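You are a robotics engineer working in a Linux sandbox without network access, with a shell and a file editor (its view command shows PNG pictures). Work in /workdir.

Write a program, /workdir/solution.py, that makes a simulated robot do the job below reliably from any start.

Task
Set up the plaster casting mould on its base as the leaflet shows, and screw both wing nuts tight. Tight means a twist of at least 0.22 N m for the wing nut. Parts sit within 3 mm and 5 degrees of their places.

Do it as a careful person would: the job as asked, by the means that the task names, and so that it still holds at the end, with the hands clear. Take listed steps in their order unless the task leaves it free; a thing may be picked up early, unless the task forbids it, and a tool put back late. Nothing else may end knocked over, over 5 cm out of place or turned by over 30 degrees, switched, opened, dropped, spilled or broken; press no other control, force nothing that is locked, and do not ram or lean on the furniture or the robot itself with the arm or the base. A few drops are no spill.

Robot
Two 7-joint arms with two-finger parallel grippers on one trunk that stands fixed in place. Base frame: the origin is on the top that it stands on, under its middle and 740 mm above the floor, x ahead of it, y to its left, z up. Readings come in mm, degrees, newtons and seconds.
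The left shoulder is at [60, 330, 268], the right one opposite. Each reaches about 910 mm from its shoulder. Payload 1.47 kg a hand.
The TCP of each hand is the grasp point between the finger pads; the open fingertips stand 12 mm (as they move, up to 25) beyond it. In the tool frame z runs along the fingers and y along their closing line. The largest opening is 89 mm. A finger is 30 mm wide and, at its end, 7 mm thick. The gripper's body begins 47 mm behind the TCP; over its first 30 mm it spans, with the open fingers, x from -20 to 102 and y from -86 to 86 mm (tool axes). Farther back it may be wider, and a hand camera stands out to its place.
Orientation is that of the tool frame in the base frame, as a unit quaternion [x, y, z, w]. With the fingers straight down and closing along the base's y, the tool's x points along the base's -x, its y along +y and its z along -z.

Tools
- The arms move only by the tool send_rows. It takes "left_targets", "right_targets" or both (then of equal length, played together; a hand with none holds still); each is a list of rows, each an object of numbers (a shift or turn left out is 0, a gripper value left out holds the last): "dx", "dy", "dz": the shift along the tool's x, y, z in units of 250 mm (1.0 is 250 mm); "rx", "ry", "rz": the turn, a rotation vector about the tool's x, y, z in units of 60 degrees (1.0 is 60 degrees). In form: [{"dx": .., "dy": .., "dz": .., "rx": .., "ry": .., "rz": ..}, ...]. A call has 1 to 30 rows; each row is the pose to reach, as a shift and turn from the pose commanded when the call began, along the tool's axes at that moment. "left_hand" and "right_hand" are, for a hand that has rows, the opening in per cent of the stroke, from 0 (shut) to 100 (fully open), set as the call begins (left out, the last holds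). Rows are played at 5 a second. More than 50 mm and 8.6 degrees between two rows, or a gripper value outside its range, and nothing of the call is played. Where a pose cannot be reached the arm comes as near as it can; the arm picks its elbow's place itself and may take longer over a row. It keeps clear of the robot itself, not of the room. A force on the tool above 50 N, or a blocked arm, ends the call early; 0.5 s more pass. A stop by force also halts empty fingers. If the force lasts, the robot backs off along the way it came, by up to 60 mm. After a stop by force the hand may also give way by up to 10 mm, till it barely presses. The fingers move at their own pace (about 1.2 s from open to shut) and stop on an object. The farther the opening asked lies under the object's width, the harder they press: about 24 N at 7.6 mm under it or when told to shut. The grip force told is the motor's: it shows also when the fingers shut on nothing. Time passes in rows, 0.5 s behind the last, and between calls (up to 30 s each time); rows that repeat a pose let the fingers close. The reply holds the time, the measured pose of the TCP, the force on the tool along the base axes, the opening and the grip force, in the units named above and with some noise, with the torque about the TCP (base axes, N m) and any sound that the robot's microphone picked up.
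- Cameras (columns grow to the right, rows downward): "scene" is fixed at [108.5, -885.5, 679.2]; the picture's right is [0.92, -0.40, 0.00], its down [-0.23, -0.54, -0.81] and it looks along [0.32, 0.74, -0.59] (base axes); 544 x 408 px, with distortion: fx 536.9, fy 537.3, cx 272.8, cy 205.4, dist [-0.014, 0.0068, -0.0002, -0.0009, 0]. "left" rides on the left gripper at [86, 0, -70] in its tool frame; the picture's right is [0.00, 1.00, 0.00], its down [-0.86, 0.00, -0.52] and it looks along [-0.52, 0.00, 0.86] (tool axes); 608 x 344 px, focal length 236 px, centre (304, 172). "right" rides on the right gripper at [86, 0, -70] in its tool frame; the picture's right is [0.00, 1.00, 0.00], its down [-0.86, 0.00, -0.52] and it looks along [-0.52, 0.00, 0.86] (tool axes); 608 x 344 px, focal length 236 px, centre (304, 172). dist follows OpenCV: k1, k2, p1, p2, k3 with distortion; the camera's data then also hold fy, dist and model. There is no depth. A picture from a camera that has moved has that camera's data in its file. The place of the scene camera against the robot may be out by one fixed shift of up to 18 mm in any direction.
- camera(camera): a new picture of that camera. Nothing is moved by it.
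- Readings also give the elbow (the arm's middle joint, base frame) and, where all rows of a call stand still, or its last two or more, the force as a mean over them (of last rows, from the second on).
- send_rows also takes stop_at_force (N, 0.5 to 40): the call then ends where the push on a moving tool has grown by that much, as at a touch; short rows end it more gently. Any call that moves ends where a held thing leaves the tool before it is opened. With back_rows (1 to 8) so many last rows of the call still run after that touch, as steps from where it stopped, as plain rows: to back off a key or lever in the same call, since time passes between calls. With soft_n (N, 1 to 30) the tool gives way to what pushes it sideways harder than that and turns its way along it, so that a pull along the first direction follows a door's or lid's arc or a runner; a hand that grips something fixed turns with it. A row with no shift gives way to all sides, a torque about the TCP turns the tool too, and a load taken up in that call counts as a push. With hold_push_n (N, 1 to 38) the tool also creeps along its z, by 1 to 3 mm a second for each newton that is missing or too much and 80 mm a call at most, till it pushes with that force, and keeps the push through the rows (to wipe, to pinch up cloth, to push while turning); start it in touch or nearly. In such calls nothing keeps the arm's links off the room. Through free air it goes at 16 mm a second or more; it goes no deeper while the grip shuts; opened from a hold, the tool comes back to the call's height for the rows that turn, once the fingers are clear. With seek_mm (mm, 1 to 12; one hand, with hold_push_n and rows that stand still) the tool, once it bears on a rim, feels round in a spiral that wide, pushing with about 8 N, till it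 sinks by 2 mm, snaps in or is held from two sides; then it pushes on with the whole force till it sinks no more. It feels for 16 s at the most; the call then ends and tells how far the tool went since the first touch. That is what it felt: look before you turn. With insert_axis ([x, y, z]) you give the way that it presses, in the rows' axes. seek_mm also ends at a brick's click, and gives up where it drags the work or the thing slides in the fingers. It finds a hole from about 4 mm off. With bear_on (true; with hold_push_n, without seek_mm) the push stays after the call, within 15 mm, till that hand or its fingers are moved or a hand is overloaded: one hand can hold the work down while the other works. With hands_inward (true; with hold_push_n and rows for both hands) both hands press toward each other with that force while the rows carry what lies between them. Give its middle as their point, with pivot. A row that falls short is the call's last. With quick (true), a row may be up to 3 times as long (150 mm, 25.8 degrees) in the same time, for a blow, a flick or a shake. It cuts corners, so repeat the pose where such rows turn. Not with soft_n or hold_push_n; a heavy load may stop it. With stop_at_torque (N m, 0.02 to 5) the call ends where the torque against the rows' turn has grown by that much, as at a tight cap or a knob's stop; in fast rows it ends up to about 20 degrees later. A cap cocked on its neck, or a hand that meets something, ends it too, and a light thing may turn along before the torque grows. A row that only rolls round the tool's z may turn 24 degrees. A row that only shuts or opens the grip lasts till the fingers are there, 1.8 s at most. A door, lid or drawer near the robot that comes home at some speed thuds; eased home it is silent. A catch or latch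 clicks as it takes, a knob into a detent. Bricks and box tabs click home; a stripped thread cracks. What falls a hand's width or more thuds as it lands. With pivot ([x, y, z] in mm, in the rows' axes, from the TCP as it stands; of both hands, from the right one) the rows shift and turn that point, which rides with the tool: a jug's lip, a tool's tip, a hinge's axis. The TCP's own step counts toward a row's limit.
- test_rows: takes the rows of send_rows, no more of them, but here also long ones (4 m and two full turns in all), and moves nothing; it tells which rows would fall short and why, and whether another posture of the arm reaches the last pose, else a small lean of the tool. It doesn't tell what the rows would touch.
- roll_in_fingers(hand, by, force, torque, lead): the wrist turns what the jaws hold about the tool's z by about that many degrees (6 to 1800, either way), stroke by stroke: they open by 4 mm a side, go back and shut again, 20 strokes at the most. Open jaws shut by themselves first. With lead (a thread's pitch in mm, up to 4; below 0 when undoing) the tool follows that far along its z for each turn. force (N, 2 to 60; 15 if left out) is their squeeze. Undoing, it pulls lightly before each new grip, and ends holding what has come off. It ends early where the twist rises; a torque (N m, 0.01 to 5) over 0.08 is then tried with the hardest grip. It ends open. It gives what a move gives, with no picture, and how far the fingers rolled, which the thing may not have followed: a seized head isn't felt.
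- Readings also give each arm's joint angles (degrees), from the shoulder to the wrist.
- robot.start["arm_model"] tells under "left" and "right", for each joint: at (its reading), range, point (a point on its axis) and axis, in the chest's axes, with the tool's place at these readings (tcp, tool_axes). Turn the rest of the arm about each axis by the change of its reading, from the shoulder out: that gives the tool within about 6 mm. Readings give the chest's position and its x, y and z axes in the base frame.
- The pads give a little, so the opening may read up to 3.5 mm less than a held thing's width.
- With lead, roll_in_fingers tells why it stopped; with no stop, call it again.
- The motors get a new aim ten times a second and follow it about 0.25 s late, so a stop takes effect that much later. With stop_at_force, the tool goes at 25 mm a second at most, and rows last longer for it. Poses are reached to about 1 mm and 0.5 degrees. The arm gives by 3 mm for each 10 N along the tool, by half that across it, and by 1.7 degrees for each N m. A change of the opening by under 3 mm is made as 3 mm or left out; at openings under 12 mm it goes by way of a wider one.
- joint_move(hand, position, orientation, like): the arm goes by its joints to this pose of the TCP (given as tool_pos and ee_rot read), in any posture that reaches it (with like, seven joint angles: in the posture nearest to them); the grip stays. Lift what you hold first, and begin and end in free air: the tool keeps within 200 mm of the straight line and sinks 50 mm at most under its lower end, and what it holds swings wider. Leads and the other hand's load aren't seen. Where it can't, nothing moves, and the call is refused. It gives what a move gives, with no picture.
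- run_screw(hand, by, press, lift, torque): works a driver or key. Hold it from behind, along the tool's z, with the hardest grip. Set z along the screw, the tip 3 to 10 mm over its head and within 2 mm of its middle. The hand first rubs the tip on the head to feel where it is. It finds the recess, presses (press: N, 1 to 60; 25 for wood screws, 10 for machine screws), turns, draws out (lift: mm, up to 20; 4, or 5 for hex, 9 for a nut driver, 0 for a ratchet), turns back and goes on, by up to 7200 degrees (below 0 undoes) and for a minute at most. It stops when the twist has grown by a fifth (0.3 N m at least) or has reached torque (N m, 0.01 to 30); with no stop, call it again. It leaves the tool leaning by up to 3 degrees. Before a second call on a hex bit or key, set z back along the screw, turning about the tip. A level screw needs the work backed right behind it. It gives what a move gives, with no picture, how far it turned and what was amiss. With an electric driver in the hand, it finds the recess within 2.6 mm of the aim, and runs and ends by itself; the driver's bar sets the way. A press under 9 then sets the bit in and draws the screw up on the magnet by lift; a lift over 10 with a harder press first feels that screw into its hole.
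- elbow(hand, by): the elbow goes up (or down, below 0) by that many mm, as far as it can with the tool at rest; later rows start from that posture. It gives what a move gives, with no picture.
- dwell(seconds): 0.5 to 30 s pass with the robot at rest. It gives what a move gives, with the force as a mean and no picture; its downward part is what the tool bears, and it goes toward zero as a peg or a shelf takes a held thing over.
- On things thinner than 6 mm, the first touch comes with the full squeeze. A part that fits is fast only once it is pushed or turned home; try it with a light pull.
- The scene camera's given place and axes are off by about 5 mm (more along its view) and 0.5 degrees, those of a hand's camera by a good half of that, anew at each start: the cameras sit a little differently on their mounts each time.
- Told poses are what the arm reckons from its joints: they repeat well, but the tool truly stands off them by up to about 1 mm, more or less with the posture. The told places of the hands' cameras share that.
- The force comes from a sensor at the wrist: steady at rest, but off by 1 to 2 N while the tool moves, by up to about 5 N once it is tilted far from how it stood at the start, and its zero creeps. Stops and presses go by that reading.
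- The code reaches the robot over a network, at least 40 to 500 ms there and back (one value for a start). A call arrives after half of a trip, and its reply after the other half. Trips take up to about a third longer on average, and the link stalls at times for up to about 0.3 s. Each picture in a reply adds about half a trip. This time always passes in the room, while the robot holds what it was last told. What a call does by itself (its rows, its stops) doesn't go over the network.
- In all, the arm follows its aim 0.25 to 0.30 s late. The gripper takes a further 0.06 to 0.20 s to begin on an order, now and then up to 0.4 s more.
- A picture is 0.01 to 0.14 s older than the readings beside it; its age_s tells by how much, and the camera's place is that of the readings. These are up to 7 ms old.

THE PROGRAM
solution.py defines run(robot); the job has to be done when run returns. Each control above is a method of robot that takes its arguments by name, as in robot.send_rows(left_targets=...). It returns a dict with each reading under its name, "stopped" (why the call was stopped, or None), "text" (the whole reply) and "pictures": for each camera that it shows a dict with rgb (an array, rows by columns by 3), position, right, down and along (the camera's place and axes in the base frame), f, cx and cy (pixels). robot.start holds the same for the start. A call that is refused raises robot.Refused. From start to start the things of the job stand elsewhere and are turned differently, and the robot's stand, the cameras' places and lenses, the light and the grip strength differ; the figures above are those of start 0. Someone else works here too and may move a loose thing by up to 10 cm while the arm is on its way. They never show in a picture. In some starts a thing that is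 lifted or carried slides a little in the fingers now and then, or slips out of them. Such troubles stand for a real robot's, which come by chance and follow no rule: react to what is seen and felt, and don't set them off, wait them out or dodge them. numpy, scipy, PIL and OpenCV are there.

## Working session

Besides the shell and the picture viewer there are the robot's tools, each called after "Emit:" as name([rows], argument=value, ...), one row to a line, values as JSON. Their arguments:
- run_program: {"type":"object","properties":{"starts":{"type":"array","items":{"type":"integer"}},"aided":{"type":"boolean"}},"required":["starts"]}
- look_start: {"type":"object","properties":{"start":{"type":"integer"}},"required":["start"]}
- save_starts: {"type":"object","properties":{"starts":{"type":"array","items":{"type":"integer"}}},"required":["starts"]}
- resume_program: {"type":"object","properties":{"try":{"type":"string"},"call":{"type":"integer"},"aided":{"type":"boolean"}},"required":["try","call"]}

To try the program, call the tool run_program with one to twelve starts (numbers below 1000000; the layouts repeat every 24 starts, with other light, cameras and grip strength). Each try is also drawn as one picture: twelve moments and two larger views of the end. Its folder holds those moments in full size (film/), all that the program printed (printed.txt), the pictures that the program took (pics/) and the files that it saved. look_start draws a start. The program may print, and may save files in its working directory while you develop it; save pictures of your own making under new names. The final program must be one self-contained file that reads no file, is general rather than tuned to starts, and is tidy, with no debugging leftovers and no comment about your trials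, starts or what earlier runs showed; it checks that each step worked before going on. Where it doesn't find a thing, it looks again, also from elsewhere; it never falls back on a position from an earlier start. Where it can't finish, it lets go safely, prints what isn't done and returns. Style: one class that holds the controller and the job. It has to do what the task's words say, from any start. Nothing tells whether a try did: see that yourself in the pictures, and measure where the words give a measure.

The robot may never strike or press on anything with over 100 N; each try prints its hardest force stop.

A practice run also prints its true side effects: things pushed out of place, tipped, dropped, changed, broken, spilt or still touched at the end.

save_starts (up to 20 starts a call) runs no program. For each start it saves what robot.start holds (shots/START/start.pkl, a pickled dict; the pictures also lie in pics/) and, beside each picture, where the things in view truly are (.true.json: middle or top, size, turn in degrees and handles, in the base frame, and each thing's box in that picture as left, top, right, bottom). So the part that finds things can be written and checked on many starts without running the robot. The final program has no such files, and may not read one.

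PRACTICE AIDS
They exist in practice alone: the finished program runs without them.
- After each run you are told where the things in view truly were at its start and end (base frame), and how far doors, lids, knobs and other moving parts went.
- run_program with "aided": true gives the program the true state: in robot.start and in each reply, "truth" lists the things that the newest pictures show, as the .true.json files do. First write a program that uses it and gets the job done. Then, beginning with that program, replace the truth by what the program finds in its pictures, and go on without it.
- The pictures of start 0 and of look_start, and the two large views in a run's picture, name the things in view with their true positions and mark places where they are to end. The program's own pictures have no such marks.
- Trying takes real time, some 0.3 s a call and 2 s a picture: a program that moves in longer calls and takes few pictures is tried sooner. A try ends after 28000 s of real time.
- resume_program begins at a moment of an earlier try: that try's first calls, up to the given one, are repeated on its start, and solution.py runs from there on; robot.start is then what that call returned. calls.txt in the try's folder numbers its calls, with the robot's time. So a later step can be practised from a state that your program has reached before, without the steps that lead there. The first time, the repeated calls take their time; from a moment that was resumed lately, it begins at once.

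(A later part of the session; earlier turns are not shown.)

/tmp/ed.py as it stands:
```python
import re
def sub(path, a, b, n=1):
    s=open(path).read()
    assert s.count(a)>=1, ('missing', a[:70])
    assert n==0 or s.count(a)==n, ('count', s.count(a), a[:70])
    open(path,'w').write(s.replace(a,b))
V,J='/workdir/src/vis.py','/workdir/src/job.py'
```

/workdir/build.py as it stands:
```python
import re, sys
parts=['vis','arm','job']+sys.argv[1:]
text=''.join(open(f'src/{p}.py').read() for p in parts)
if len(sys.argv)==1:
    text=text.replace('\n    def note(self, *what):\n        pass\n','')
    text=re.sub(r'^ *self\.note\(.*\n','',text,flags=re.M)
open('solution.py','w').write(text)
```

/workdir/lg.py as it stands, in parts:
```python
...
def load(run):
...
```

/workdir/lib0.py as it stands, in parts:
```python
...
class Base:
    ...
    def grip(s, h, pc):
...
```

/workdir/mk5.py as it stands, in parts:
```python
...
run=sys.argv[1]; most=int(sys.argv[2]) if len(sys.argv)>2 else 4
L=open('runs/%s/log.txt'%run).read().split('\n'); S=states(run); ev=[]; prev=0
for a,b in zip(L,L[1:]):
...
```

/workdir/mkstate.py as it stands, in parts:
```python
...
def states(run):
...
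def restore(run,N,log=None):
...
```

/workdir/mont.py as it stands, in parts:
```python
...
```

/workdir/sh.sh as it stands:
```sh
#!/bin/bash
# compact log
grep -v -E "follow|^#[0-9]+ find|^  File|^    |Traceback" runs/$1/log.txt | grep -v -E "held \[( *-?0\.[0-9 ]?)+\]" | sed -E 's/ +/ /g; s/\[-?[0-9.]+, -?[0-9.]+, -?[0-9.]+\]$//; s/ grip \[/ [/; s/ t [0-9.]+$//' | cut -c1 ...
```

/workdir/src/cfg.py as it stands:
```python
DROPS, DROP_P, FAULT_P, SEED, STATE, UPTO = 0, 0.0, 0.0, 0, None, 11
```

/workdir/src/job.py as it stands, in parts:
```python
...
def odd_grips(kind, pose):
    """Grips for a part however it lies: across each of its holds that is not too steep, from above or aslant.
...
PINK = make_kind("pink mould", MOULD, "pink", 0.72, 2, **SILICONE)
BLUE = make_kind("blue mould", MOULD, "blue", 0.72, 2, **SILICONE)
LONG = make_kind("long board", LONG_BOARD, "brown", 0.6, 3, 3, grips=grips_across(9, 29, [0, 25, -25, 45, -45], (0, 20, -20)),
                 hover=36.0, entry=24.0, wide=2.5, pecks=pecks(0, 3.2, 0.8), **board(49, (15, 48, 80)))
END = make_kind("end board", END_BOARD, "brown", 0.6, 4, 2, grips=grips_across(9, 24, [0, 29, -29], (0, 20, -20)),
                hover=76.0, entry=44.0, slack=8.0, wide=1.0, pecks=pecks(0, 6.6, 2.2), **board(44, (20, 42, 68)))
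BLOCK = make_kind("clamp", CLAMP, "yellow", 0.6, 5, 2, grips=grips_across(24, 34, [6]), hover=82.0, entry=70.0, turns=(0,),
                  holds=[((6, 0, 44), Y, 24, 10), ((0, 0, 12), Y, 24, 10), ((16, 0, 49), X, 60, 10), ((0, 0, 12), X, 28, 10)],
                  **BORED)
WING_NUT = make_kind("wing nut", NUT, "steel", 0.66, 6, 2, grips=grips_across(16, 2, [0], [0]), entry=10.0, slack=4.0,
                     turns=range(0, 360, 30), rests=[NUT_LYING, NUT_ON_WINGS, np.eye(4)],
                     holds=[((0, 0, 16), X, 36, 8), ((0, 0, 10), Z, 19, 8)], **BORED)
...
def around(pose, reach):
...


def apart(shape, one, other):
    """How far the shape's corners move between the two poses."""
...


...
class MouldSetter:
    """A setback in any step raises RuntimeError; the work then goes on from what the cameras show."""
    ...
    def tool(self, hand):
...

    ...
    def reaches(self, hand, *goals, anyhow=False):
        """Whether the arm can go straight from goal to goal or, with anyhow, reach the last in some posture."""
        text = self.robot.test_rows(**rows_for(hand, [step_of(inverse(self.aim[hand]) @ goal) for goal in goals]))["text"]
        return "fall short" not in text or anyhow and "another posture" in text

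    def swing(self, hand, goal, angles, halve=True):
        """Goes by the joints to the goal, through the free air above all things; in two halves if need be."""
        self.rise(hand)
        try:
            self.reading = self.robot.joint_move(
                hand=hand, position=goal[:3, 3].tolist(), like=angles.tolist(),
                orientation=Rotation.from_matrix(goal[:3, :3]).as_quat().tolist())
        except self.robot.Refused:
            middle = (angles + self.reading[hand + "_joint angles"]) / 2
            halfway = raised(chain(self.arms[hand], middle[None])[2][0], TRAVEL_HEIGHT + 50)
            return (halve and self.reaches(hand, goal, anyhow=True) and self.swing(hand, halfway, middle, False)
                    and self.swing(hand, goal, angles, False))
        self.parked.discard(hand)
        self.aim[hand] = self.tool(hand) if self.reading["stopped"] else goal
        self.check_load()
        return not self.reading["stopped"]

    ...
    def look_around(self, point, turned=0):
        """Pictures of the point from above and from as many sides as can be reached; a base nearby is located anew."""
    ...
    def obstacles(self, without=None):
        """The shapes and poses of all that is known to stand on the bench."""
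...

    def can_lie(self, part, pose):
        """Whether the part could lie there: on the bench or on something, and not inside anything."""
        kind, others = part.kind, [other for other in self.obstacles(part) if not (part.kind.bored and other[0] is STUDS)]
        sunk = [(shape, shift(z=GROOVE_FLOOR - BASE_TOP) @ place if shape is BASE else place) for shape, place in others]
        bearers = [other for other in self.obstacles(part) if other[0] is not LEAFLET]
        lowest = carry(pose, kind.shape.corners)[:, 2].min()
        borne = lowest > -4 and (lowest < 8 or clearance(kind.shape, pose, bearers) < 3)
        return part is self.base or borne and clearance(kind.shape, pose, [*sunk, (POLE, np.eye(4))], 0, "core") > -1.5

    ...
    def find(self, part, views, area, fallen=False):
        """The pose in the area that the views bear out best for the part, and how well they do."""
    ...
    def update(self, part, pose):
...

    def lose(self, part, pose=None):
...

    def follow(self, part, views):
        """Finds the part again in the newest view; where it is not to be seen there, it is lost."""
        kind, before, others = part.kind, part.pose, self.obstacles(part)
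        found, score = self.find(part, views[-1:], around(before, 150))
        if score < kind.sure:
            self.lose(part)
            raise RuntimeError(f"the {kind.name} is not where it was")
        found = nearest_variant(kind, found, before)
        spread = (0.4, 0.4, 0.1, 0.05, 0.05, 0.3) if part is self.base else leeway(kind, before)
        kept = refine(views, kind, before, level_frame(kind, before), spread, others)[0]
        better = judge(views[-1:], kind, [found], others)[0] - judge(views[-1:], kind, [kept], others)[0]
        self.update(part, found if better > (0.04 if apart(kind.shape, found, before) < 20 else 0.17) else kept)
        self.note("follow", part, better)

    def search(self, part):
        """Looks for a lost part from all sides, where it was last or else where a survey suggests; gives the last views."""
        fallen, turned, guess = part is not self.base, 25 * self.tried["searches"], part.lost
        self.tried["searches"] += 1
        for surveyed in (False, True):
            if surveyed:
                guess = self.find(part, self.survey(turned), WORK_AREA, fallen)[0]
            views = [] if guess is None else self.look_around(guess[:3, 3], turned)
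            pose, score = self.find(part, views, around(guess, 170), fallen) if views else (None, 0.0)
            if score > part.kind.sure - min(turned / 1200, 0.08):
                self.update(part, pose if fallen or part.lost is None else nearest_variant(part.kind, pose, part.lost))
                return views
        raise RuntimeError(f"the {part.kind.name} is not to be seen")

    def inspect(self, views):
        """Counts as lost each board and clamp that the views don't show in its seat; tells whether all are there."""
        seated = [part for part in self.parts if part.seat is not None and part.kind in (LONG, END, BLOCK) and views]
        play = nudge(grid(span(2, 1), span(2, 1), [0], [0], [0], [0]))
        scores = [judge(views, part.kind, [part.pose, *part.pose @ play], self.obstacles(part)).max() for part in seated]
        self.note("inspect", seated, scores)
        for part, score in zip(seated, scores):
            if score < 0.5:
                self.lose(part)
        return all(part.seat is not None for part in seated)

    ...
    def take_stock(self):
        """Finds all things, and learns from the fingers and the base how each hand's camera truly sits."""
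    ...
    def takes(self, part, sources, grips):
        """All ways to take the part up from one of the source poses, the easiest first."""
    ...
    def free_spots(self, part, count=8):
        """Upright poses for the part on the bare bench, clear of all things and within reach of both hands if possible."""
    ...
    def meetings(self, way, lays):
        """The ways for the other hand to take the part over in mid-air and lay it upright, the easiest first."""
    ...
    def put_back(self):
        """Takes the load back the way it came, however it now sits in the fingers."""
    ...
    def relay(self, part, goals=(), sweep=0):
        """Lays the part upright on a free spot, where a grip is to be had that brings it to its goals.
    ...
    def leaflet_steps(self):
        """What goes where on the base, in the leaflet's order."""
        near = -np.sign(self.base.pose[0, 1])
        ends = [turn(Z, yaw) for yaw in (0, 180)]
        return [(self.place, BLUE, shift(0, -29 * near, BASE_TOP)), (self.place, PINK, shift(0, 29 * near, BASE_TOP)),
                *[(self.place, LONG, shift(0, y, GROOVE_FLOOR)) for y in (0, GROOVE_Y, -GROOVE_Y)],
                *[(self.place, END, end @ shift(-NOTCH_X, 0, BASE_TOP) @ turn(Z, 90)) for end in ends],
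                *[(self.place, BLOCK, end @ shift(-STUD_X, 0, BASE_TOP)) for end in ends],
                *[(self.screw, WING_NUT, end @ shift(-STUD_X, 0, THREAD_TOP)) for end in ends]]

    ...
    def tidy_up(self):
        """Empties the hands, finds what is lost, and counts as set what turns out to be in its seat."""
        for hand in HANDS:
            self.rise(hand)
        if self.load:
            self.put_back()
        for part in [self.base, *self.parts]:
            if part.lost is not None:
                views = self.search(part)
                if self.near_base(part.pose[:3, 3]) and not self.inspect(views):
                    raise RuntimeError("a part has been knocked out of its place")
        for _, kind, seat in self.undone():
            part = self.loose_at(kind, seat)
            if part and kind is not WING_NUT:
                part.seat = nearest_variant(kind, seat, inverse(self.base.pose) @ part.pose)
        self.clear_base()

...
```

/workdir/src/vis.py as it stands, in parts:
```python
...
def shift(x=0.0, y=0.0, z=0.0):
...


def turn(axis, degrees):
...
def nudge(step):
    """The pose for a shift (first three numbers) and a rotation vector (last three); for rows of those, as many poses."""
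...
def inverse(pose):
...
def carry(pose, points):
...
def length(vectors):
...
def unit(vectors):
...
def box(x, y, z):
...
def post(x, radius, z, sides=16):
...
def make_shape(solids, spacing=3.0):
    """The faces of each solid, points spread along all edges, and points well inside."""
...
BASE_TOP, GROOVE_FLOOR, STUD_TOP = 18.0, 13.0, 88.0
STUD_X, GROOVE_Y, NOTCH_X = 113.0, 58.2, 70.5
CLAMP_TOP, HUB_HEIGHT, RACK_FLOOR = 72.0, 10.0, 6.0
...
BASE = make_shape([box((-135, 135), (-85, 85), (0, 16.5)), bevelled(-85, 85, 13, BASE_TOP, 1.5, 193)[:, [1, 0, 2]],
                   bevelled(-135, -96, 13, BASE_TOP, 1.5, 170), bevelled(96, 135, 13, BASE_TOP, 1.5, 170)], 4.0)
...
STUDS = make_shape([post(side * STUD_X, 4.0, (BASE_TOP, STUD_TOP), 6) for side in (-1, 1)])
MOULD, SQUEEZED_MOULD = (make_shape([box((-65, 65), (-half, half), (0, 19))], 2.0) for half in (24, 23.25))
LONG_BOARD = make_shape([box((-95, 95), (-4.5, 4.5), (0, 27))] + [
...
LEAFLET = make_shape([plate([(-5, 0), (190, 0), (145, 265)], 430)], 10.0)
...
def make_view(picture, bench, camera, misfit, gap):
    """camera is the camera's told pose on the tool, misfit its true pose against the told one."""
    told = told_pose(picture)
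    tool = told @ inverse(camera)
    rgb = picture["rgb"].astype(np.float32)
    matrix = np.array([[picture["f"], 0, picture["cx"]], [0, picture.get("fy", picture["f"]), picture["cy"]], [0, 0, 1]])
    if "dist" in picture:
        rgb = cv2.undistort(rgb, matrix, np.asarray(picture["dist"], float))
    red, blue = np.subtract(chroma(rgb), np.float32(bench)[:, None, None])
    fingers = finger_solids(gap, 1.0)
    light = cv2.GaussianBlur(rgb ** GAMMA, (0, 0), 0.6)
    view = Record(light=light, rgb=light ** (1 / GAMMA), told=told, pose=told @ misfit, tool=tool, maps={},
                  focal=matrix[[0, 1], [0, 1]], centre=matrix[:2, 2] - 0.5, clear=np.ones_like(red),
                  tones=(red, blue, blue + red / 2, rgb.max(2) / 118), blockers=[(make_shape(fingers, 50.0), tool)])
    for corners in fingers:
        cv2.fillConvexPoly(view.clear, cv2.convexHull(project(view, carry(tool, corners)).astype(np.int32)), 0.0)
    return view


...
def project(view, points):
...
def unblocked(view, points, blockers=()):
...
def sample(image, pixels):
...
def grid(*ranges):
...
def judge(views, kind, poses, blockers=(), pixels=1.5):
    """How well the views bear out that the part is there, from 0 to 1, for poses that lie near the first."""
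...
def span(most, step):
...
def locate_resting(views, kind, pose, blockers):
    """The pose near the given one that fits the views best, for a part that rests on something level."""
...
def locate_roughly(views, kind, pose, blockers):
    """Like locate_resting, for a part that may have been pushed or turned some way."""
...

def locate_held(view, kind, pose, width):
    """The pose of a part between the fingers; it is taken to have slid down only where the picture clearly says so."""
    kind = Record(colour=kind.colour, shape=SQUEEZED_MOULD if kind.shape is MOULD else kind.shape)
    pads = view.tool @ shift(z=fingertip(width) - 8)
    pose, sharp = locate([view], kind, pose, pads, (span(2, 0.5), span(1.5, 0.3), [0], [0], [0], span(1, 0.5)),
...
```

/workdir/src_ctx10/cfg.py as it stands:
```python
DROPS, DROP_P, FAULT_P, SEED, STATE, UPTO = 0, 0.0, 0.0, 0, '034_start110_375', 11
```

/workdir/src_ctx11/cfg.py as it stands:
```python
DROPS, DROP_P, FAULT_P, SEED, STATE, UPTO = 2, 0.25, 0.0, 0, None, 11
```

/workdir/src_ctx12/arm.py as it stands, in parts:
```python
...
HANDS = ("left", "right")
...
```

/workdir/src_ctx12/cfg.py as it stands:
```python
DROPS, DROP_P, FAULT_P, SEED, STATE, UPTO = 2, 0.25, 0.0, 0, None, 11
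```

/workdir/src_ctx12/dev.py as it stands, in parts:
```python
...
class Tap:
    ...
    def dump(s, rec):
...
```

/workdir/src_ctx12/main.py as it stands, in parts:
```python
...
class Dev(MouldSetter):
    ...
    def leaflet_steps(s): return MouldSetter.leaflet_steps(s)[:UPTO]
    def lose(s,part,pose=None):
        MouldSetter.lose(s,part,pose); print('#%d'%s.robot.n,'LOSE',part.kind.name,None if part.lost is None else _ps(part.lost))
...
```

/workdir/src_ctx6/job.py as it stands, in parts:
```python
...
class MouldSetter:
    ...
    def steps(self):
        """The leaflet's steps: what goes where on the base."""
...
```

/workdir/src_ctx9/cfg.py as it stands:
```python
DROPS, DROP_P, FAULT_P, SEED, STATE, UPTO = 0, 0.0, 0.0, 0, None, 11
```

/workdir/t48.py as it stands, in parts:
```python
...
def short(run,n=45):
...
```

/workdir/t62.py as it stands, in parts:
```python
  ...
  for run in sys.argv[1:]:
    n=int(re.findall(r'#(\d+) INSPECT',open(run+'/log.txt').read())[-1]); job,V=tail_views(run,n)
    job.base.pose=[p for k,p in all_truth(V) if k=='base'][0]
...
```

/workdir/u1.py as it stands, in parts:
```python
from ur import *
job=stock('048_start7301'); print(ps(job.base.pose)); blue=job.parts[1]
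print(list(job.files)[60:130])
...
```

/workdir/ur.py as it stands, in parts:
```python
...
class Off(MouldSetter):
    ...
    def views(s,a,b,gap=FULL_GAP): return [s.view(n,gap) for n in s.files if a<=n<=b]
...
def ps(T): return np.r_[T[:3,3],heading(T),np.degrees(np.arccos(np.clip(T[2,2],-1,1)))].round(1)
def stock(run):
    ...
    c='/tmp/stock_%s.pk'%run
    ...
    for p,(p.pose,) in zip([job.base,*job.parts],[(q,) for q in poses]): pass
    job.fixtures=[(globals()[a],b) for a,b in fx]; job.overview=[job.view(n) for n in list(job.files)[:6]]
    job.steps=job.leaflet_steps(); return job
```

```bash
cd /workdir; cat > u2.py <<'EOF'
from mkstate import *
from t48 import short
out=[]
for d in sorted(glob.glob('runs/04[02]_*')):
    run=d[5:]; st=states(run); N=sorted(st)[0]
    log=short(d,75); job,V=restore(run,N,log)
    for part in job.parts[:2]:
        if part.pose is None: continue
        others=job.obstacles(part)
        for v in V:
            sc=judge([v],part.kind,[part.pose],others)[0]
            if sc>0.7:
                v.maps={}; out.append((run,part.kind.name,Record(**{k:getattr(v,k) for k in('rgb','pose','focal','centre','blockers','n')}),part.pose,others))
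for o in out: o[2].rgb=o[2].rgb.astype(np.float16)
pickle.dump(out,open('/tmp/tops.pk','wb')); print(len(out))
EOF
time python u2.py
cat > u3.py <<'EOF'
from ur import *
job=stock('048_start7301'); blue=job.parts[1]; out=[]
others=job.obstacles(blue)
def add(V,pose):
    for v in V:
        sc=judge([v],BLUE,[pose],others)[0]; print(v.n,ps(pose),'%.2f'%sc,end=' | ')
        if sc>0.7: out.append(('7301','blue',Record(**{k:getattr(v,k) for k in('rgb','pose','focal','centre','blockers','n')}),pose,others))
job.lose(blue); V=job.views(67,79); p,s=job.find(blue,V,((0,-150),(300,150)),True); add(V,p); add(job.views(84,86,69),p)
for a,b in((193,195),(298,301)):
    V=job.views(a,b,69); q=locate_resting(V,BLUE,locate_roughly(V,BLUE,p,others),others); add(V,q)
V=job.views(322,374); add(V,locate_resting(V[:6],BLUE,shift(267.2,-197.2,23.5)@turn(Z,92),others))
pickle.dump(out,open('/tmp/bots.pk','wb'))
EOF
python u3.py | cut -c1-900
```

```text
456
67 [172.3  11.2  -0.1  87.8   0. ] 0.91 | 70 [172.3  11.2  -0.1  87.8   0. ] 0.85 | 72 [172.3  11.2  -0.1  87.8   0. ] 0.84 | 75 [172.3  11.2  -0.1  87.8   0. ] 0.87 | 77 [172.3  11.2  -0.1  87.8   0. ] 0.87 | 79 [172.3  11.2  -0.1  87.8   0. ] 0.85 | 84 [172.3  11.2  -0.1  87.8   0. ] 0.81 | 86 [172.3  11.2  -0.1  87.8   0. ] 0.77 | 193 [172.2  10.8  -0.1  87.9   0. ] 0.85 | 195 [172.2  10.8  -0.1  87.9   0. ] 0.82 | 298 [172.6  11.   -0.1  87.8   0. ] 0.85 | 301 [172.6  11.   -0.1  87.8   0. ] 0.86 | 322 [ 267.3 -197.2   23.5   92.     0. ] 0.92 | 324 [ 267.3 -197.2   23.5   92.     0. ] 0.84 | 326 [ 267.3 -197.2   23.5   92.     0. ] 0.81 | 328 [ 267.3 -197.2   23.5   92.     0. ] 0.83 | 330 [ 267.3 -197.2   23.5   92.     0. ] 0.85 | 332 [ 267.3 -197.2   23.5   92.     0. ] 0.88 | 337 [ 267.3 -197.2   23.5   92.     0. ] 0.65 | 339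 [ 267.3 -197.2   23.5   92.     0. ] 0.00 | 341 [ 26
real	0m18.093s
user	0m15.531s
sys	0m2.476s
```

```bash
cd /workdir; cat > u4.py <<'EOF'
from ur import *
tops=pickle.load(open('/tmp/tops.pk','rb')); bots=pickle.load(open('/tmp/bots.pk','rb'))
FACE=grid(span(55,1),span(15,1),[19.3]).reshape(111,31,3)
HOLE=np.float32(np.hypot(abs(FACE[...,0])-40,FACE[...,1])<4.5)
def cues(v,pose,others):
    v.rgb=v.rgb.astype(np.float32)
    pts=carry(pose,FACE); seen=unblocked(v,pts.reshape(-1,3),[*others,(MOULD,pose)]).reshape(111,31)
    shade=np.log(sample(v.rgb,project(v,pts)).sum(2)+10)
    hp=lambda a: cv2.GaussianBlur(a,(0,0),1.5)-cv2.GaussianBlur(a,(0,0),6)
    d=hp(shade); ok=cv2.erode(np.uint8(seen),np.ones((15,15)))>0
    if ok.mean()<0.5: return None
    c=-np.corrcoef(d[ok],hp(HOLE)[ok])[0,1]
    mid=abs(FACE[...,0])<24
    return c, abs(d[ok&mid]).mean()/abs(d[ok&~mid]).mean(), abs(d[ok&mid]).mean(), shade
rng=np.random.default_rng(0)
for name,data in (('top blue',[t for t in tops if 'blue' in t[1]]),('top pink',[t for t in tops if 'pink' in t[1]]),('bottom',bots)):
    for err in (0,3):
        C=[cues(v,p@shift(*rng.uniform(-err,err,2)),o) for r,k,v,p,o in data]; C=[c for c in C if c]
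        a=np.array([c[:3] for c in C]); print(name,err,len(a),'corr',np.percentile(a[:,0],[0,5,50,95,100]),'ratio',np.nanpercentile(a[:,1],[0,5,50,95,100]),'mid',100*np.nanpercentile(a[:,2],[0,5,50,95,100]))
EOF
python u4.py
```

```text
top blue 0 142 corr [-0.31 -0.28 -0.25 -0.19 -0.13] ratio [0.38 0.87 1.13 1.22 1.37] mid [10.   10.98 17.55 26.78 33.09]
top blue 3 141 corr [-0.3  -0.27 -0.22 -0.1  -0.06] ratio [0.38 0.83 1.09 1.19 1.25] mid [ 9.71 10.62 17.71 26.41 33.07]
top pink 0 209 corr [-0.19 -0.15 -0.07 -0.02  0.04] ratio [0.64 0.96 1.11 1.22 1.74] mid [ 5.09  6.99  8.87 14.34 19.  ]
top pink 3 211 corr [-0.22 -0.17 -0.07  0.08  0.16] ratio [0.61 0.91 1.08 1.22 1.73] mid [ 5.05  6.7   8.71 14.05 19.3 ]
bottom 0 34 corr [0.86 0.94 0.97 0.98 0.98] ratio [0.03 0.03 0.07 0.23 0.31] mid [0.17 0.18 0.35 1.6  1.86]
bottom 3 34 corr [0.48 0.52 0.76 0.9  0.93] ratio [0.03 0.03 0.07 0.24 0.32] mid [0.17 0.19 0.36 1.62 1.9 ]
```

```bash
cd /workdir; cat > /tmp/e2.py <<'EOF'
exec(open('/tmp/ed.py').read())
sub(V,'''MOULD, SQUEEZED_MOULD = (make_shape([box((-65, 65), (-half, half), (0, 19))], 2.0) for half in (24, 23.25))''',
'''PEGS = make_shape([post(x, 4.0, (BASE_TOP, BASE_TOP + 7), 6) + y * Y for x in (-PEG_X, PEG_X) for y in (-PEG_Y, PEG_Y)])
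MOULD, SQUEEZED_MOULD = (make_shape([box((-65, 65), (-half, half), (0, 19))], 2.0) for half in (24, 23.25))''')
sub(V,'''STUD_X, GROOVE_Y, NOTCH_X = 113.0, 58.2, 70.5''','''STUD_X, GROOVE_Y, NOTCH_X, PEG_X, PEG_Y = 113.0, 58.2, 70.5, 40.0, 29.0''')
sub(V,'''def locate_held(view, kind, pose, width):''','''def fine_detail(image):
    return cv2.GaussianBlur(image, (0, 0), 1.5) - cv2.GaussianBlur(image, (0, 0), 6)


def shows_peg_holes(views, blockers, pose):
    """Above zero if the views show two holes in the underside of a mould in that pose, below zero if they show none."""
    face = grid(span(55, 1), span(15, 1), [0]).reshape(111, 31, 3)
    holes, points, total = fine_detail(np.float32(length(abs(face) - PEG_X * X) > 4.5)), carry(pose, face), 0.0
    for view in views:
        seen = unblocked(view, points.reshape(-1, 3), blockers).reshape(holes.shape)
        seen = cv2.erode(np.uint8(seen), np.ones((15, 15))) > 0
        if seen.mean() > 0.5 and unit(carry(inverse(pose), view.pose[:3, 3]))[2] < -0.3:
            shades = fine_detail(np.log(sample(view.rgb, project(view, points)).sum(2) + 10))
            total += np.corrcoef(shades[seen], holes[seen])[0, 1] - 0.3
    return total


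def as_it_faces(views, kind, pose, blockers):
    """A mould has the same outline either way up, so its faces have to tell whether the pose is to be turned over."""
    turned = pose @ shift(*2 * kind.shape.middle) @ turn(X, 180)
    return max(pose, turned, key=partial(shows_peg_holes, views, blockers)) if kind.shape is MOULD else pose


def locate_held(view, kind, pose, width):''')
sub(J,'''        bearers = [other for other in self.obstacles(part) if other[0] is not LEAFLET]
''','''        bearers = [other for other in self.obstacles(part) if other[0] is not LEAFLET]
        bearers += [(PEGS, place) for shape, place in others if shape is BASE]
''')
sub(J,'''        self.update(part, found if better > (0.04 if apart(kind.shape, found, before) < 20 else 0.17) else kept)
''','''        moved = better > (0.04 if apart(kind.shape, found, before) < 20 else 0.17)
        self.update(part, as_it_faces(views, kind, found if moved else kept, others))
''')
sub(J,'''            if score > part.kind.sure - min(turned / 1200, 0.08):
''','''            if score > part.kind.sure - min(turned / 1200, 0.08):
                pose = as_it_faces(views, part.kind, pose, self.obstacles(part))
''')
sub(J,'''shift(0, -29 * near, BASE_TOP)), (self.place, PINK, shift(0, 29 * near, BASE_TOP)),''','''shift(0, -PEG_Y * near, BASE_TOP)), (self.place, PINK, shift(0, PEG_Y * near, BASE_TOP)),''')
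EOF
python /tmp/e2.py; cat > u5.py <<'EOF'
from ur import *
tops=pickle.load(open('/tmp/tops.pk','rb')); bots=pickle.load(open('/tmp/bots.pk','rb'))
for name,data in (('top',tops),('bot',bots)):
    n=0;m=0
    for r,k,v,p,o in data:
        v.rgb=v.rgb.astype(np.float32); q=as_it_faces([v],BLUE,p,o); n+=q[2,2]<0
        m+=as_it_faces([v],BLUE,p@shift(z=19)@turn(X,180),o)[2,2]<0
    print(name,len(data),'says down (from up)',n,'(from down)',m)
job=stock('048_start7301'); blue=job.parts[1]; seat=job.steps[0][2]; job.lose(blue,job.base.pose@seat); job.loud=2
V=job.views(322,332); pose,score=job.find(blue,V,around(blue.lost,170),True); blue.pose=as_it_faces(V,BLUE,pose,job.obstacles(blue)); print(ps(blue.pose))
import time
for src_pose in (blue.pose, shift(172.3,11.2,19)@turn(Z,87.8)@turn(X,180), shift(129,84,19)@turn(Z,176)@turn(X,180), shift(404,217,19)@turn(Z,90)@turn(X,180)):
    t=time.time(); blue.pose=src_pose; spots=job.free_spots(blue); grips=odd_grips(BLUE,src_pose)
    for i,g in enumerate(job.takes(blue,[src_pose],grips)[:12]):
        m=job.meetings(g,spots)
        if m: print(i,g.hand,g.grip.name,'%.1f'%g.cost,len(m),'%.1f'%m[0].cost,m[0].grip.name,'%.0fs'%(time.time()-t)); break
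    else: print('none')
EOF
python u5.py
cat > u6.py <<'EOF'
from mkstate import *
out=[]
play = nudge(grid(span(2, 1), span(2, 1), [0], [0], [0], [0]))
for d in sorted(glob.glob('runs/042_*'))[:8]:
    run=d[5:]; st=states(run); N=sorted(st)[-1]; job,V=restore(run,N); V=[v for v in V if v.n<=N][-6:]
    print(run,[np.array([judge(V,p.kind,[q,*q@play],job.obstacles(p)).max() for q in (p.pose,shift(z=6)@p.pose,p.pose@shift(x=12))]) for p in job.parts[:2]])
EOF
python u6.py
```

```text
top 456 says down (from up) 0 (from down) 105
bot 34 says down (from up) 34 (from down) 34
    blue mould [ 267.2 -197.2   23.5   92.     0.3] 0.89
    blue mould [ 267.2 -197.2   23.5   92.     0.3] 0.89
[ 267.3 -197.1   42.5   92.   179.7]
0 left (np.float64(-45.0), np.float64(0.0), np.float64(10.0), 47, np.float64(-0.0), 0, 180) 2.2 120 9.0 (np.float64(0.0), np.float64(0.0), np.float64(0.0), 47, 0, 0, 0) 6s
0 right (np.float64(45.0), np.float64(0.0), np.float64(10.0), 47, np.float64(-0.0), 0, 0) 2.2 93 8.9 (np.float64(0.0), np.float64(0.0), np.float64(0.0), 47, 0, 0, 180) 7s
0 right (np.float64(-45.0), np.float64(0.0), np.float64(10.0), 47, np.float64(-0.0), 0, 180) 2.2 99 8.9 (np.float64(0.0), np.float64(0.0), np.float64(0.0), 47, 0, 0, 0) 7s
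0 right (np.float64(-45.0), np.float64(0.0), np.float64(10.0), 47, np.float64(-0.0), 0, 0) 2.2 99 8.9 (np.float64(0.0), np.float64(0.0), np.float64(0.0), 47, 0, 0, 0) 6s
042_start125 [array([0.89, 0.32, 0.4 ]), array([0.88, 0.5 , 0.45])]
042_start127 [array([0.76, 0.56, 0.41]), array([0.82, 0.47, 0.34])]
042_start131 [array([0.9 , 0.39, 0.26]), array([0.88, 0.26, 0.4 ])]
042_start132 [array([0.89, 0.54, 0.47]), array([0.86, 0.53, 0.39])]
042_start133 [array([0.91, 0.43, 0.38]), array([0.88, 0.34, 0.36])]
042_start135 [array([0.89, 0.42, 0.48]), array([0.86, 0.28, 0.48])]
042_start136 [array([0.88, 0.17, 0.53]), array([0.8 , 0.16, 0.44])]
042_start137 [array([0.91, 0.5 , 0.44]), array([0.88, 0.42, 0.42])]
```

```bash
cd /workdir; cat > /tmp/e3.py <<'EOF'
exec(open('/tmp/ed.py').read())
sub(J,'''        """Counts as lost each board and clamp that the views don't show in its seat; tells whether all are there."""
        seated = [part for part in self.parts if part.seat is not None and part.kind in (LONG, END, BLOCK) and views]''',
'''        """Counts as lost each mould, board and clamp that the views don't show in its seat; tells whether all are there."""
        seated = [part for part in self.parts if part.seat is not None and part.kind is not WING_NUT and views]''')
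sub(J,'''            if score < 0.5:
                self.lose(part)''','''            if score < part.kind.sure - 0.1:
                self.lose(part)''')
sub(J,'''        if self.load:
            self.put_back()
        for part in [self.base, *self.parts]:''','''        if self.load:
            self.put_back()
            if self.base.pose is not None:
                self.inspect(self.look_around(self.base.pose[:3, 3]))
        for part in [self.base, *self.parts]:''')
EOF
python /tmp/e3.py; cat > u6.py <<'EOF'
from mkstate import *
import re
play = nudge(grid(span(2, 1), span(2, 1), [0], [0], [0], [0])); res=[]
for d in sorted(glob.glob('runs/04[0-7]_*/states.pk')):
    run=d.split('/')[1]; st=states(run); log=None
    Ns=[int(n) for n in re.findall(r'#(\d+) INSPECT',open('runs/%s/log.txt'%run).read())]
    log=load(run); cams=[]; n=0
    for rec in log[1:]:
        n+=not isinstance(rec[2],str); cams.append(n)
    for N in Ns:
        if N not in st: continue
        keep=[log[0]]; 
        idx=[i for i,(rec,n) in enumerate(zip(log[1:],cams),1) if n<=N]
        lo=idx[-1]
        while log[lo][0] in('camera','joint_move','test_rows') and lo>idx[-1]-30: lo-=1
        job,V=restore(run,N,[log[0]]+log[max(lo-3,1):idx[-1]+1]); V=V[-6:]
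        s=[judge(V,p.kind,[p.pose,*p.pose@play],job.obstacles(p)).max() for p in job.parts[:2] if p.seat is not None]
        res+=[(round(x,2),run,N,len(V)) for x in s]
print(len(res),sorted(res)[:10])
EOF
time python u6.py | sed 's/np.float64//g'
```

```text
136 [((0.61), '044_start175', 615, 6), ((0.71), '040_start129', 528, 6), ((0.73), '042_start150', 527, 6), ((0.76), '042_start127', 555, 6), ((0.76), '044_start175', 468, 6), ((0.76), '047_start258', 284, 6), ((0.77), '043_start164', 516, 6), ((0.78), '040_start130', 542, 6), ((0.79), '040_start128', 526, 6), ((0.79), '042_start136', 578, 6)]
real	0m35.035s
user	0m34.082s
sys	0m0.828s
```

```bash
cd /workdir; for s in 38750 120405; do echo == $s; ls runs/048_start$s/pics | grep png | sed 's/_left.png/L/;s/_right.png/R/' | sed -n '16,200p' | tr '\n' ' '; echo; done
```

```text
== 38750
048L 051L 059L 062L 066L 073L 079L 082L 090L 092L 097L 101L 108L 115R 118R 126R 128R 135R 140R 143R 150R 153R 161R 167R 169R 177R 179R 188R 193R 196R 203R 205R 214R 219R 222R 229R 231R 240R 245R 248R 255R 257R 263R 268R 270R 277R 280R 287R 296R 298R 306R 308R 316R 319R 326R 328R 433R 447R 450R 457R 459R 461R 463R 476R 481R 483R 485R 489R 491R 493R 500R 502R 510R 512R 522L 524L 531L 533L 541L 544L 548L 550L 557L 559L 659L 664R 666R 668R 670R 672R 674R 
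== 120405
049L 052L 060L 063L 070L 076L 078L 087L 090L 097L 103L 105L 113L 116L 120L 125L 129L 133L 138L 142L 147L 151L 167L 169L 177L 179L 186L 193R 195R 202R 205R 215R 221R 223R 231R 233R 241R 247R 249R 256R 259R 267R 273R 275R 282R 284R 293R 298R 301R 308R 310R 316R 321R 323R 330R 333R 340R 346L 349L 356L 358L 367L 369L 376L 378L 479L 485L 487L 494L 496L 505L 507L 514L 516L 624L 629R 631R 634R 636R 638R 640R 
```

```bash
cd /workdir; python - <<'EOF'
exec(open('/tmp/ed.py').read())
sub(J,'score < part.kind.sure - 0.1','score < 0.8 * part.kind.sure')
EOF
P=runs/048_start120405/pics; Q=runs/048_start38750/pics; python mont.py /tmp/m.png 3 0.8 $P/116_left.png $P/133_left.png $P/179_left.png $Q/447_right.png $Q/450_right.png $Q/459_right.png $Q/476_right.png $Q/502_right.png $Q/512_right.png; sed -n 92,135p runs/048_start120405/calls.txt | awk '{printf "%s %s %s; ", $1,$2,substr($4,1,4)}'
```

```text
92 242.3 came; 93 245.6 send; 94 247.4 send; 95 248.4 send; 96 248.8 came; 97 252.0 send; 98 253.9 send; 99 255.0 send; 100 255.4 came; 101 257.9 send; 102 259.8 send; 103 260.9 send; 104 261.2 came; 105 263.7 send; 106 265.4 send; 107 266.4 send; 108 266.8 came; 109 269.2 send; 110 271.0 send; 111 272.0 send; 112 272.4 came; 113 274.8 send; 114 276.7 send; 115 277.7 send; 116 278.1 came; 117 280.5 send; 118 282.3 send; 119 283.4 send; 120 283.8 came; 121 286.2 send; 122 287.9 send; 123 289.0 send; 124 289.3 came; 125 291.8 send; 126 293.6 send; 127 294.7 send; 128 296.4 send; 129 301.2 join; 130 304.9 send; 131 307.9 send; 132 312.6 send; 133 314.0 send; 134 316.1 send; 135 318.6 send; 
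```

View /tmp/m.png

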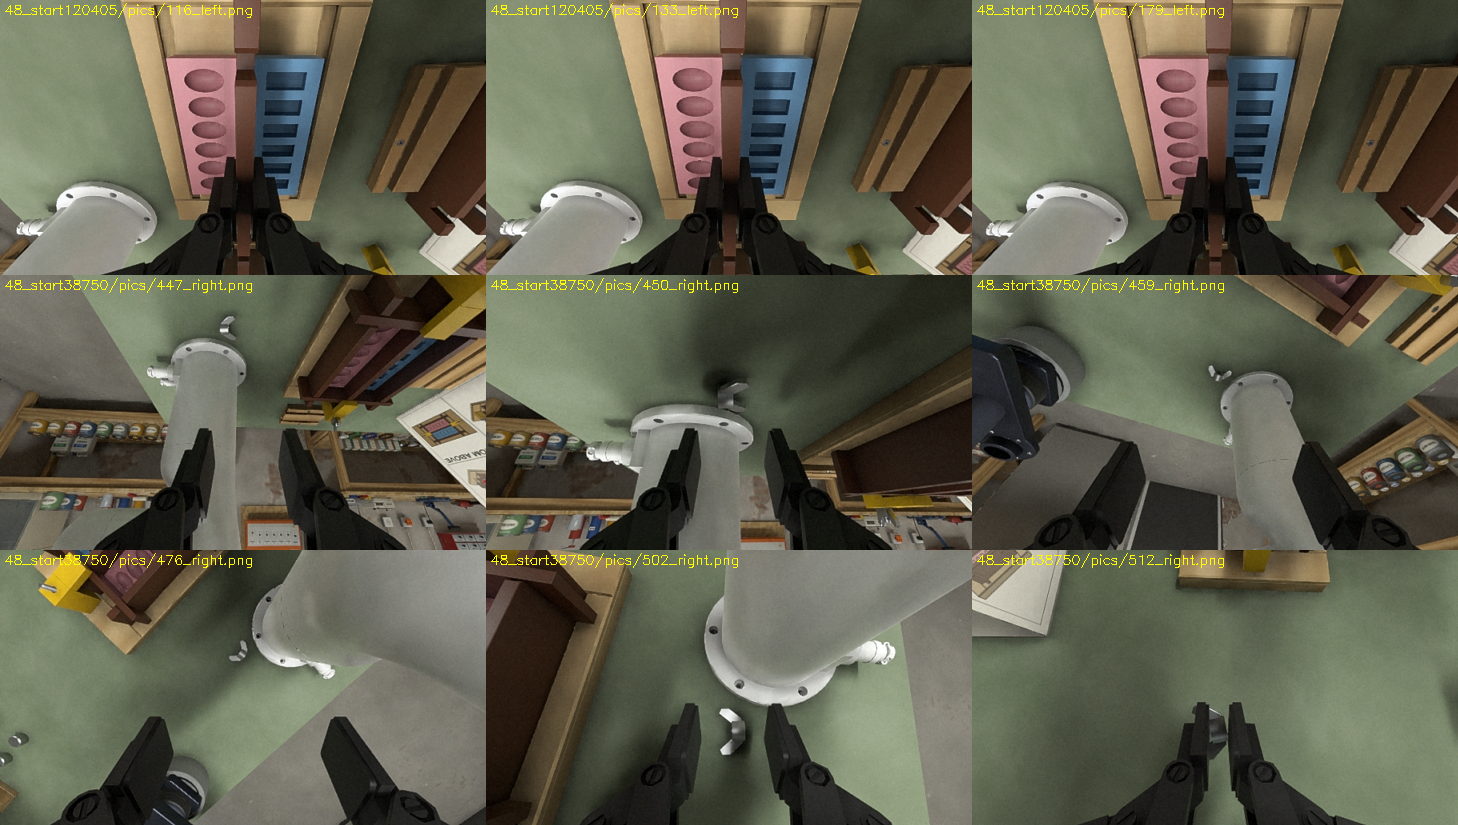

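```bash
cd /workdir; cat > u7.py <<'EOF'
from ur import *
job=stock('048_start7301')
names={id(v):k for k,v in globals().items() if k.isupper() and isinstance(v,Record)}
blue=job.parts[1]
for tag,lost in (('a',shift(150,40,150)@turn(Z,90)),('b',job.base.pose@job.steps[0][2])):
    job.lose(blue,lost)
    pickle.dump(dict(parts=[(p.pose,p.seat,p.lost) for p in [job.base,*job.parts]],misfit=job.misfit,bench=job.bench,camera=job.camera,aim=None,parked=set(),load=None,
      fixtures=[(names[id(a)],b) for a,b in job.fixtures],start=job.robot.start,overview=[{k:v for k,v in vars(v).items() if k!='maps'} for v in job.overview]),open('data/state_7301%s.pk'%tag,'wb'))
EOF
python u7.py; python - <<'EOF'
exec(open('/tmp/ed.py').read())
M='/workdir/src/main.py'
sub(M,"        job.fixtures=[(globals()","        job.aim=job.aim or {h:job.tool(h) for h in HANDS}\n        job.fixtures=[(globals()")
sub(M,"    def lose(s,part,pose=None):","""    def take_stock(s):
        MouldSetter.take_stock(s)
        if FLIP:
            s.steps=s.leaflet_steps(); real=as_it_faces; globals()['as_it_faces']=lambda v,k,p,b:p
            try:
                for part in s.parts[:2]:
                    print('INJECTED FLIP',part.kind.name); part.pose=part.pose@shift(z=19)@turn(X,180)
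                    for _ in range(4):
                        if part.pose[2,2]<0: s.relay(part)
            finally: globals()['as_it_faces']=real
    def lose(s,part,pose=None):""")
EOF
echo "DROPS, DROP_P, FAULT_P, SEED, STATE, UPTO, FLIP = 0, 0.0, 0.0, 0, '7301a', 3, 0" > src/cfg.py; python build.py dev cfg main; sed -n 258,282p runs/048_start7301/calls.txt | awk '{printf "%s %s %s; ", $1,$2,substr($4,1,4)}'
```

```text
258 555.2 test; 259 555.5 came; 260 562.9 send; 261 563.2 came; 262 564.9 send; 263 568.4 send; 264 570.6 send; 265 572.8 send; 266 575.0 join; 267 575.4 test; 268 575.7 came; 269 583.5 send; 270 583.8 came; 271 587.2 send; 272 589.2 send; 273 590.3 send; 274 591.8 send; 275 593.0 send; 276 593.4 came; 277 596.6 send; 278 599.3 join; 279 602.2 join; 280 604.2 send; 281 604.6 came; 282 607.5 join; 
```

Emit:
resume_program(try="048_start7301", call=47, aided=true)

```text
start 7301: the program ran to its end; ended at 466 s after 147 calls; force stops 0; side effects: none; picture: runs/050_start7301/film.png
truly, at the start (base frame, mm): mould base middle [235.0, -200.0, 44.0], turned -88.0 degrees; pink bead mould middle [363.0, -12.0, 10.0], turned -6.0 degrees; blue dentil mould middle [129.0, 84.0, 10.0], turned 176.0 degrees; long board middle [417.0, -215.0, 31.0], turned -90.0 degrees; long board middle [457.0, -215.0, 31.0], turned -90.0 degrees; long board middle [497.0, -215.0, 31.0], turned -90.0 degrees; end board middle [280.0, -404.0, 28.0], turned 0.0 degrees; clamp block middle [390.0, -363.0, 27.0], turned 96.0 degrees; end board middle [280.0, -446.0, 28.0], turned 0.0 degrees; clamp block middle [461.0, -434.0, 27.0], turned 93.0 degrees; wing nut middle [489.0, -59.0, 8.0], turned 47.0 degrees; wing nut middle [372.0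, -112.0, 8.0], turned -156.0 degrees; mould leaflet middle [627.0, -222.0, 133.0], turned -90.0 degrees
truly, at the end (base frame, mm): mould base middle [235.0, -200.0, 44.0], turned -88.0 degrees; pink bead mould middle [205.0, -201.0, 28.0], turned -88.0 degrees; blue dentil mould middle [263.0, -199.0, 28.0], turned -88.0 degrees; long board middle [234.0, -200.0, 38.0], turned -88.0 degrees; long board middle [457.0, -215.0, 31.0], turned -90.0 degrees; long board middle [497.0, -215.0, 31.0], turned -90.0 degrees; end board middle [280.0, -404.0, 28.0], turned 0.0 degrees; clamp block middle [390.0, -363.0, 27.0], turned 96.0 degrees; end board middle [280.0, -446.0, 28.0], turned 0.0 degrees; clamp block middle [461.0, -434.0, 27.0], turned 93.0 degrees; wing nut middle [489.0, -59.0, 8.0], turned 47.0 degrees; wing nut middle [372.0, -112.0, 8.0], turned -156.0 degrees; switch leaflet middle [624.0, 440.0, 133.0], turned -90.0 degrees; dimmer module middle [225.0, 652.0, 22.0], turned -90.0 degrees; dimmer module middle [292.0, 708.0, 22.0], turned -90.0 degrees
END t 466.3 real 182 cpu 64 setbacks 1 drops 0 The mould is set up and both wing nuts are tight.
```

```bash
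cd /workdir; ./sh.sh 050_start7301 700; echo "DROPS, DROP_P, FAULT_P, SEED, STATE, UPTO, FLIP = 0, 0.0, 0.0, 0, '7301b', 3, 0" > src/cfg.py; python build.py dev cfg main
```

```text
 | #14 FIND blue mould [160.9 -16.5 11.6 139.1] tilt29 0.79 [0.79 0.79] | #14 INSPECT []
TAKE blue mould left [-0. 0. 31. 0. -0. 0.] gap 69 cost 6.9 #14
TAKE blue mould left [-0. 0. 25. 0. -0. 0.] gap 69 cost 5.2 #33 | #50 peck 4.5  | #54 OK[-0.5 -0.1 0.8 -0. 0. 0. ] q0.70
TAKE pink mould left [ 0. -0. 31. 0. -0. 180.] gap 69 cost 13.5 #54 |  #65 t=289.6 send_rows ['stopped in row 4 (left hand): the held thing left the tool; the commanded pose is now the measured one'] | #66 LOSE pink mould [362.3 -11.6 103.3 173.9] | Setback: the pink mould slipped out of the fingers | #80 FIND pink mould [363.9 -10.1 -0.1 174.2] tilt0 0.93 [0.93 0.93]
TAKE pink mould left [-0. 0. 31. 0. -0. 0.] gap 69 cost 14.5 #80 | #94 held [ 0.8 0.1 2.6 -0. -0.3 0. ] | #98 peck 0.5  | #102 OK[-0.3 0.3 1.1 0. 0.1 -0. ] q0.67
TAKE long board left [-0. 0. 54. 0. -0. 0.] gap 22 cost 6.9 #102 | #120 peck 23.8  | #124 peck 0.1  | #125 firm 0.1  | #128 OK[ 0.4 0.4 -0.3 -0. -0.2 -0. ] q0.54 |  REFUSED joint_move it found no way there; nothing moved |  REFUSED joint_move it found no way there; nothing moved | #144 FIND base [ 236. -199. 0.2 92.1] tilt0 0.83 [0.82 0.82] | #144 INSPECT [0.95 0.91 0.8 ] | The mould is set up and both wing nuts are tight.
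```

Emit:
resume_program(try="048_start7301", call=277, aided=true)

```text
start 7301: the program ran to its end; ended at 843 s after 115 calls; force stops 1, the hardest at 50 N; side effects: none; picture: runs/051_start7301/film.png
truly, at the start (base frame, mm): mould base middle [235.0, -200.0, 44.0], turned -88.0 degrees; pink bead mould middle [363.0, -12.0, 10.0], turned -6.0 degrees; blue dentil mould middle [129.0, 84.0, 10.0], turned 176.0 degrees; long board middle [417.0, -215.0, 31.0], turned -90.0 degrees; long board middle [457.0, -215.0, 31.0], turned -90.0 degrees; long board middle [497.0, -215.0, 31.0], turned -90.0 degrees; end board middle [280.0, -404.0, 28.0], turned 0.0 degrees; clamp block middle [390.0, -363.0, 27.0], turned 96.0 degrees; end board middle [280.0, -446.0, 28.0], turned 0.0 degrees; clamp block middle [461.0, -434.0, 27.0], turned 93.0 degrees; wing nut middle [489.0, -59.0, 8.0], turned 47.0 degrees; wing nut middle [372.0, -112.0, 8.0], turned -156.0 degrees; mould leaflet middle [627.0, -222.0, 133.0], turned -90.0 degrees
truly, at the end (base frame, mm): mould base middle [236.0, -202.0, 44.0], turned -88.0 degrees; pink bead mould middle [207.0, -202.0, 28.0], turned 92.0 degrees; blue dentil mould middle [266.0, -200.0, 28.0], turned 92.0 degrees; long board middle [237.0, -202.0, 38.0], turned -88.0 degrees; long board middle [457.0, -215.0, 31.0], turned -90.0 degrees; long board middle [497.0, -215.0, 31.0], turned -90.0 degrees; end board middle [280.0, -404.0, 28.0], turned 0.0 degrees; clamp block middle [390.0, -363.0, 27.0], turned 96.0 degrees; end board middle [280.0, -446.0, 28.0], turned 0.0 degrees; clamp block middle [461.0, -434.0, 27.0], turned 93.0 degrees; wing nut middle [489.0, -59.0, 8.0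], turned 47.0 degrees; wing nut middle [372.0, -112.0, 8.0], turned -156.0 degrees; switch leaflet middle [624.0, 440.0, 133.0], turned -90.0 degrees; dimmer module middle [225.0, 652.0, 22.0], turned -90.0 degrees; dimmer module middle [292.0, 708.0, 22.0], turned -90.0 degrees
END t 843.0 real 153 cpu 51 setbacks 0 drops 0 The mould is set up and both wing nuts are tight.
```

```bash
cd /workdir; ./sh.sh 051_start7301 900; grep -i "force" runs/051_start7301/log.txt | cut -c1-300; cat runs/051_start7301/printed.txt | tail -5 | cut -c1-200; grep -c "" runs/051_start7301/calls.txt; grep -i -n "stop\|force" runs/051_start7301/calls.txt | head
```

```text
 | #14 FIND base [ 236.6 -201.1 0.1 92.1] tilt0 0.81 [0.81 0.81] | #14 FIND blue mould [161. -21.9 9.5 -35.5] tilt9 0.90 [0.9 0.9] | #14 INSPECT []
TAKE blue mould right [47. -0. 25. 0. 6. 0.] gap 69 cost 5.5 #14
TAKE blue mould right [-0. 0. 25. 0. -0. 0.] gap 69 cost 5.3 #33 | #50 peck 4.5  | #54 OK[-1.9 1. 1. 0. -0. 0. ] q0.72
TAKE pink mould left [ 0. -0. 31. 0. -0. 180.] gap 69 cost 14.4 #54 | #73 peck 3.1  | #77 OK[ 0.2 -0.5 0.5 -0. -0.2 0. ] q0.68
TAKE long board left [-0. 0. 54. 0. -0. 0.] gap 22 cost 6.9 #77 | #95 peck -0.3  | #96 firm -0.3  | #99 OK[-0.3 -0.1 -0.1 -0. -0.2 -0.3] q0.53 | #114 FIND base [ 237.5 -200.6 0.4 92. ] tilt0 0.82 [0.82 0.82] | #114 INSPECT [0.94 0.89 0.79] | The mould is set up and both wing nuts are tight.
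END t 843.0 real 153 cpu 51 setbacks 0 drops 0 The mould is set up and both wing nuts are tight.
392
```

```bash
cd /workdir; echo "DROPS, DROP_P, FAULT_P, SEED, STATE, UPTO, FLIP = 0, 0.0, 0.0, 0, None, 2, 1" > src/cfg.py; python build.py dev cfg main
```

```text
(no output)
```

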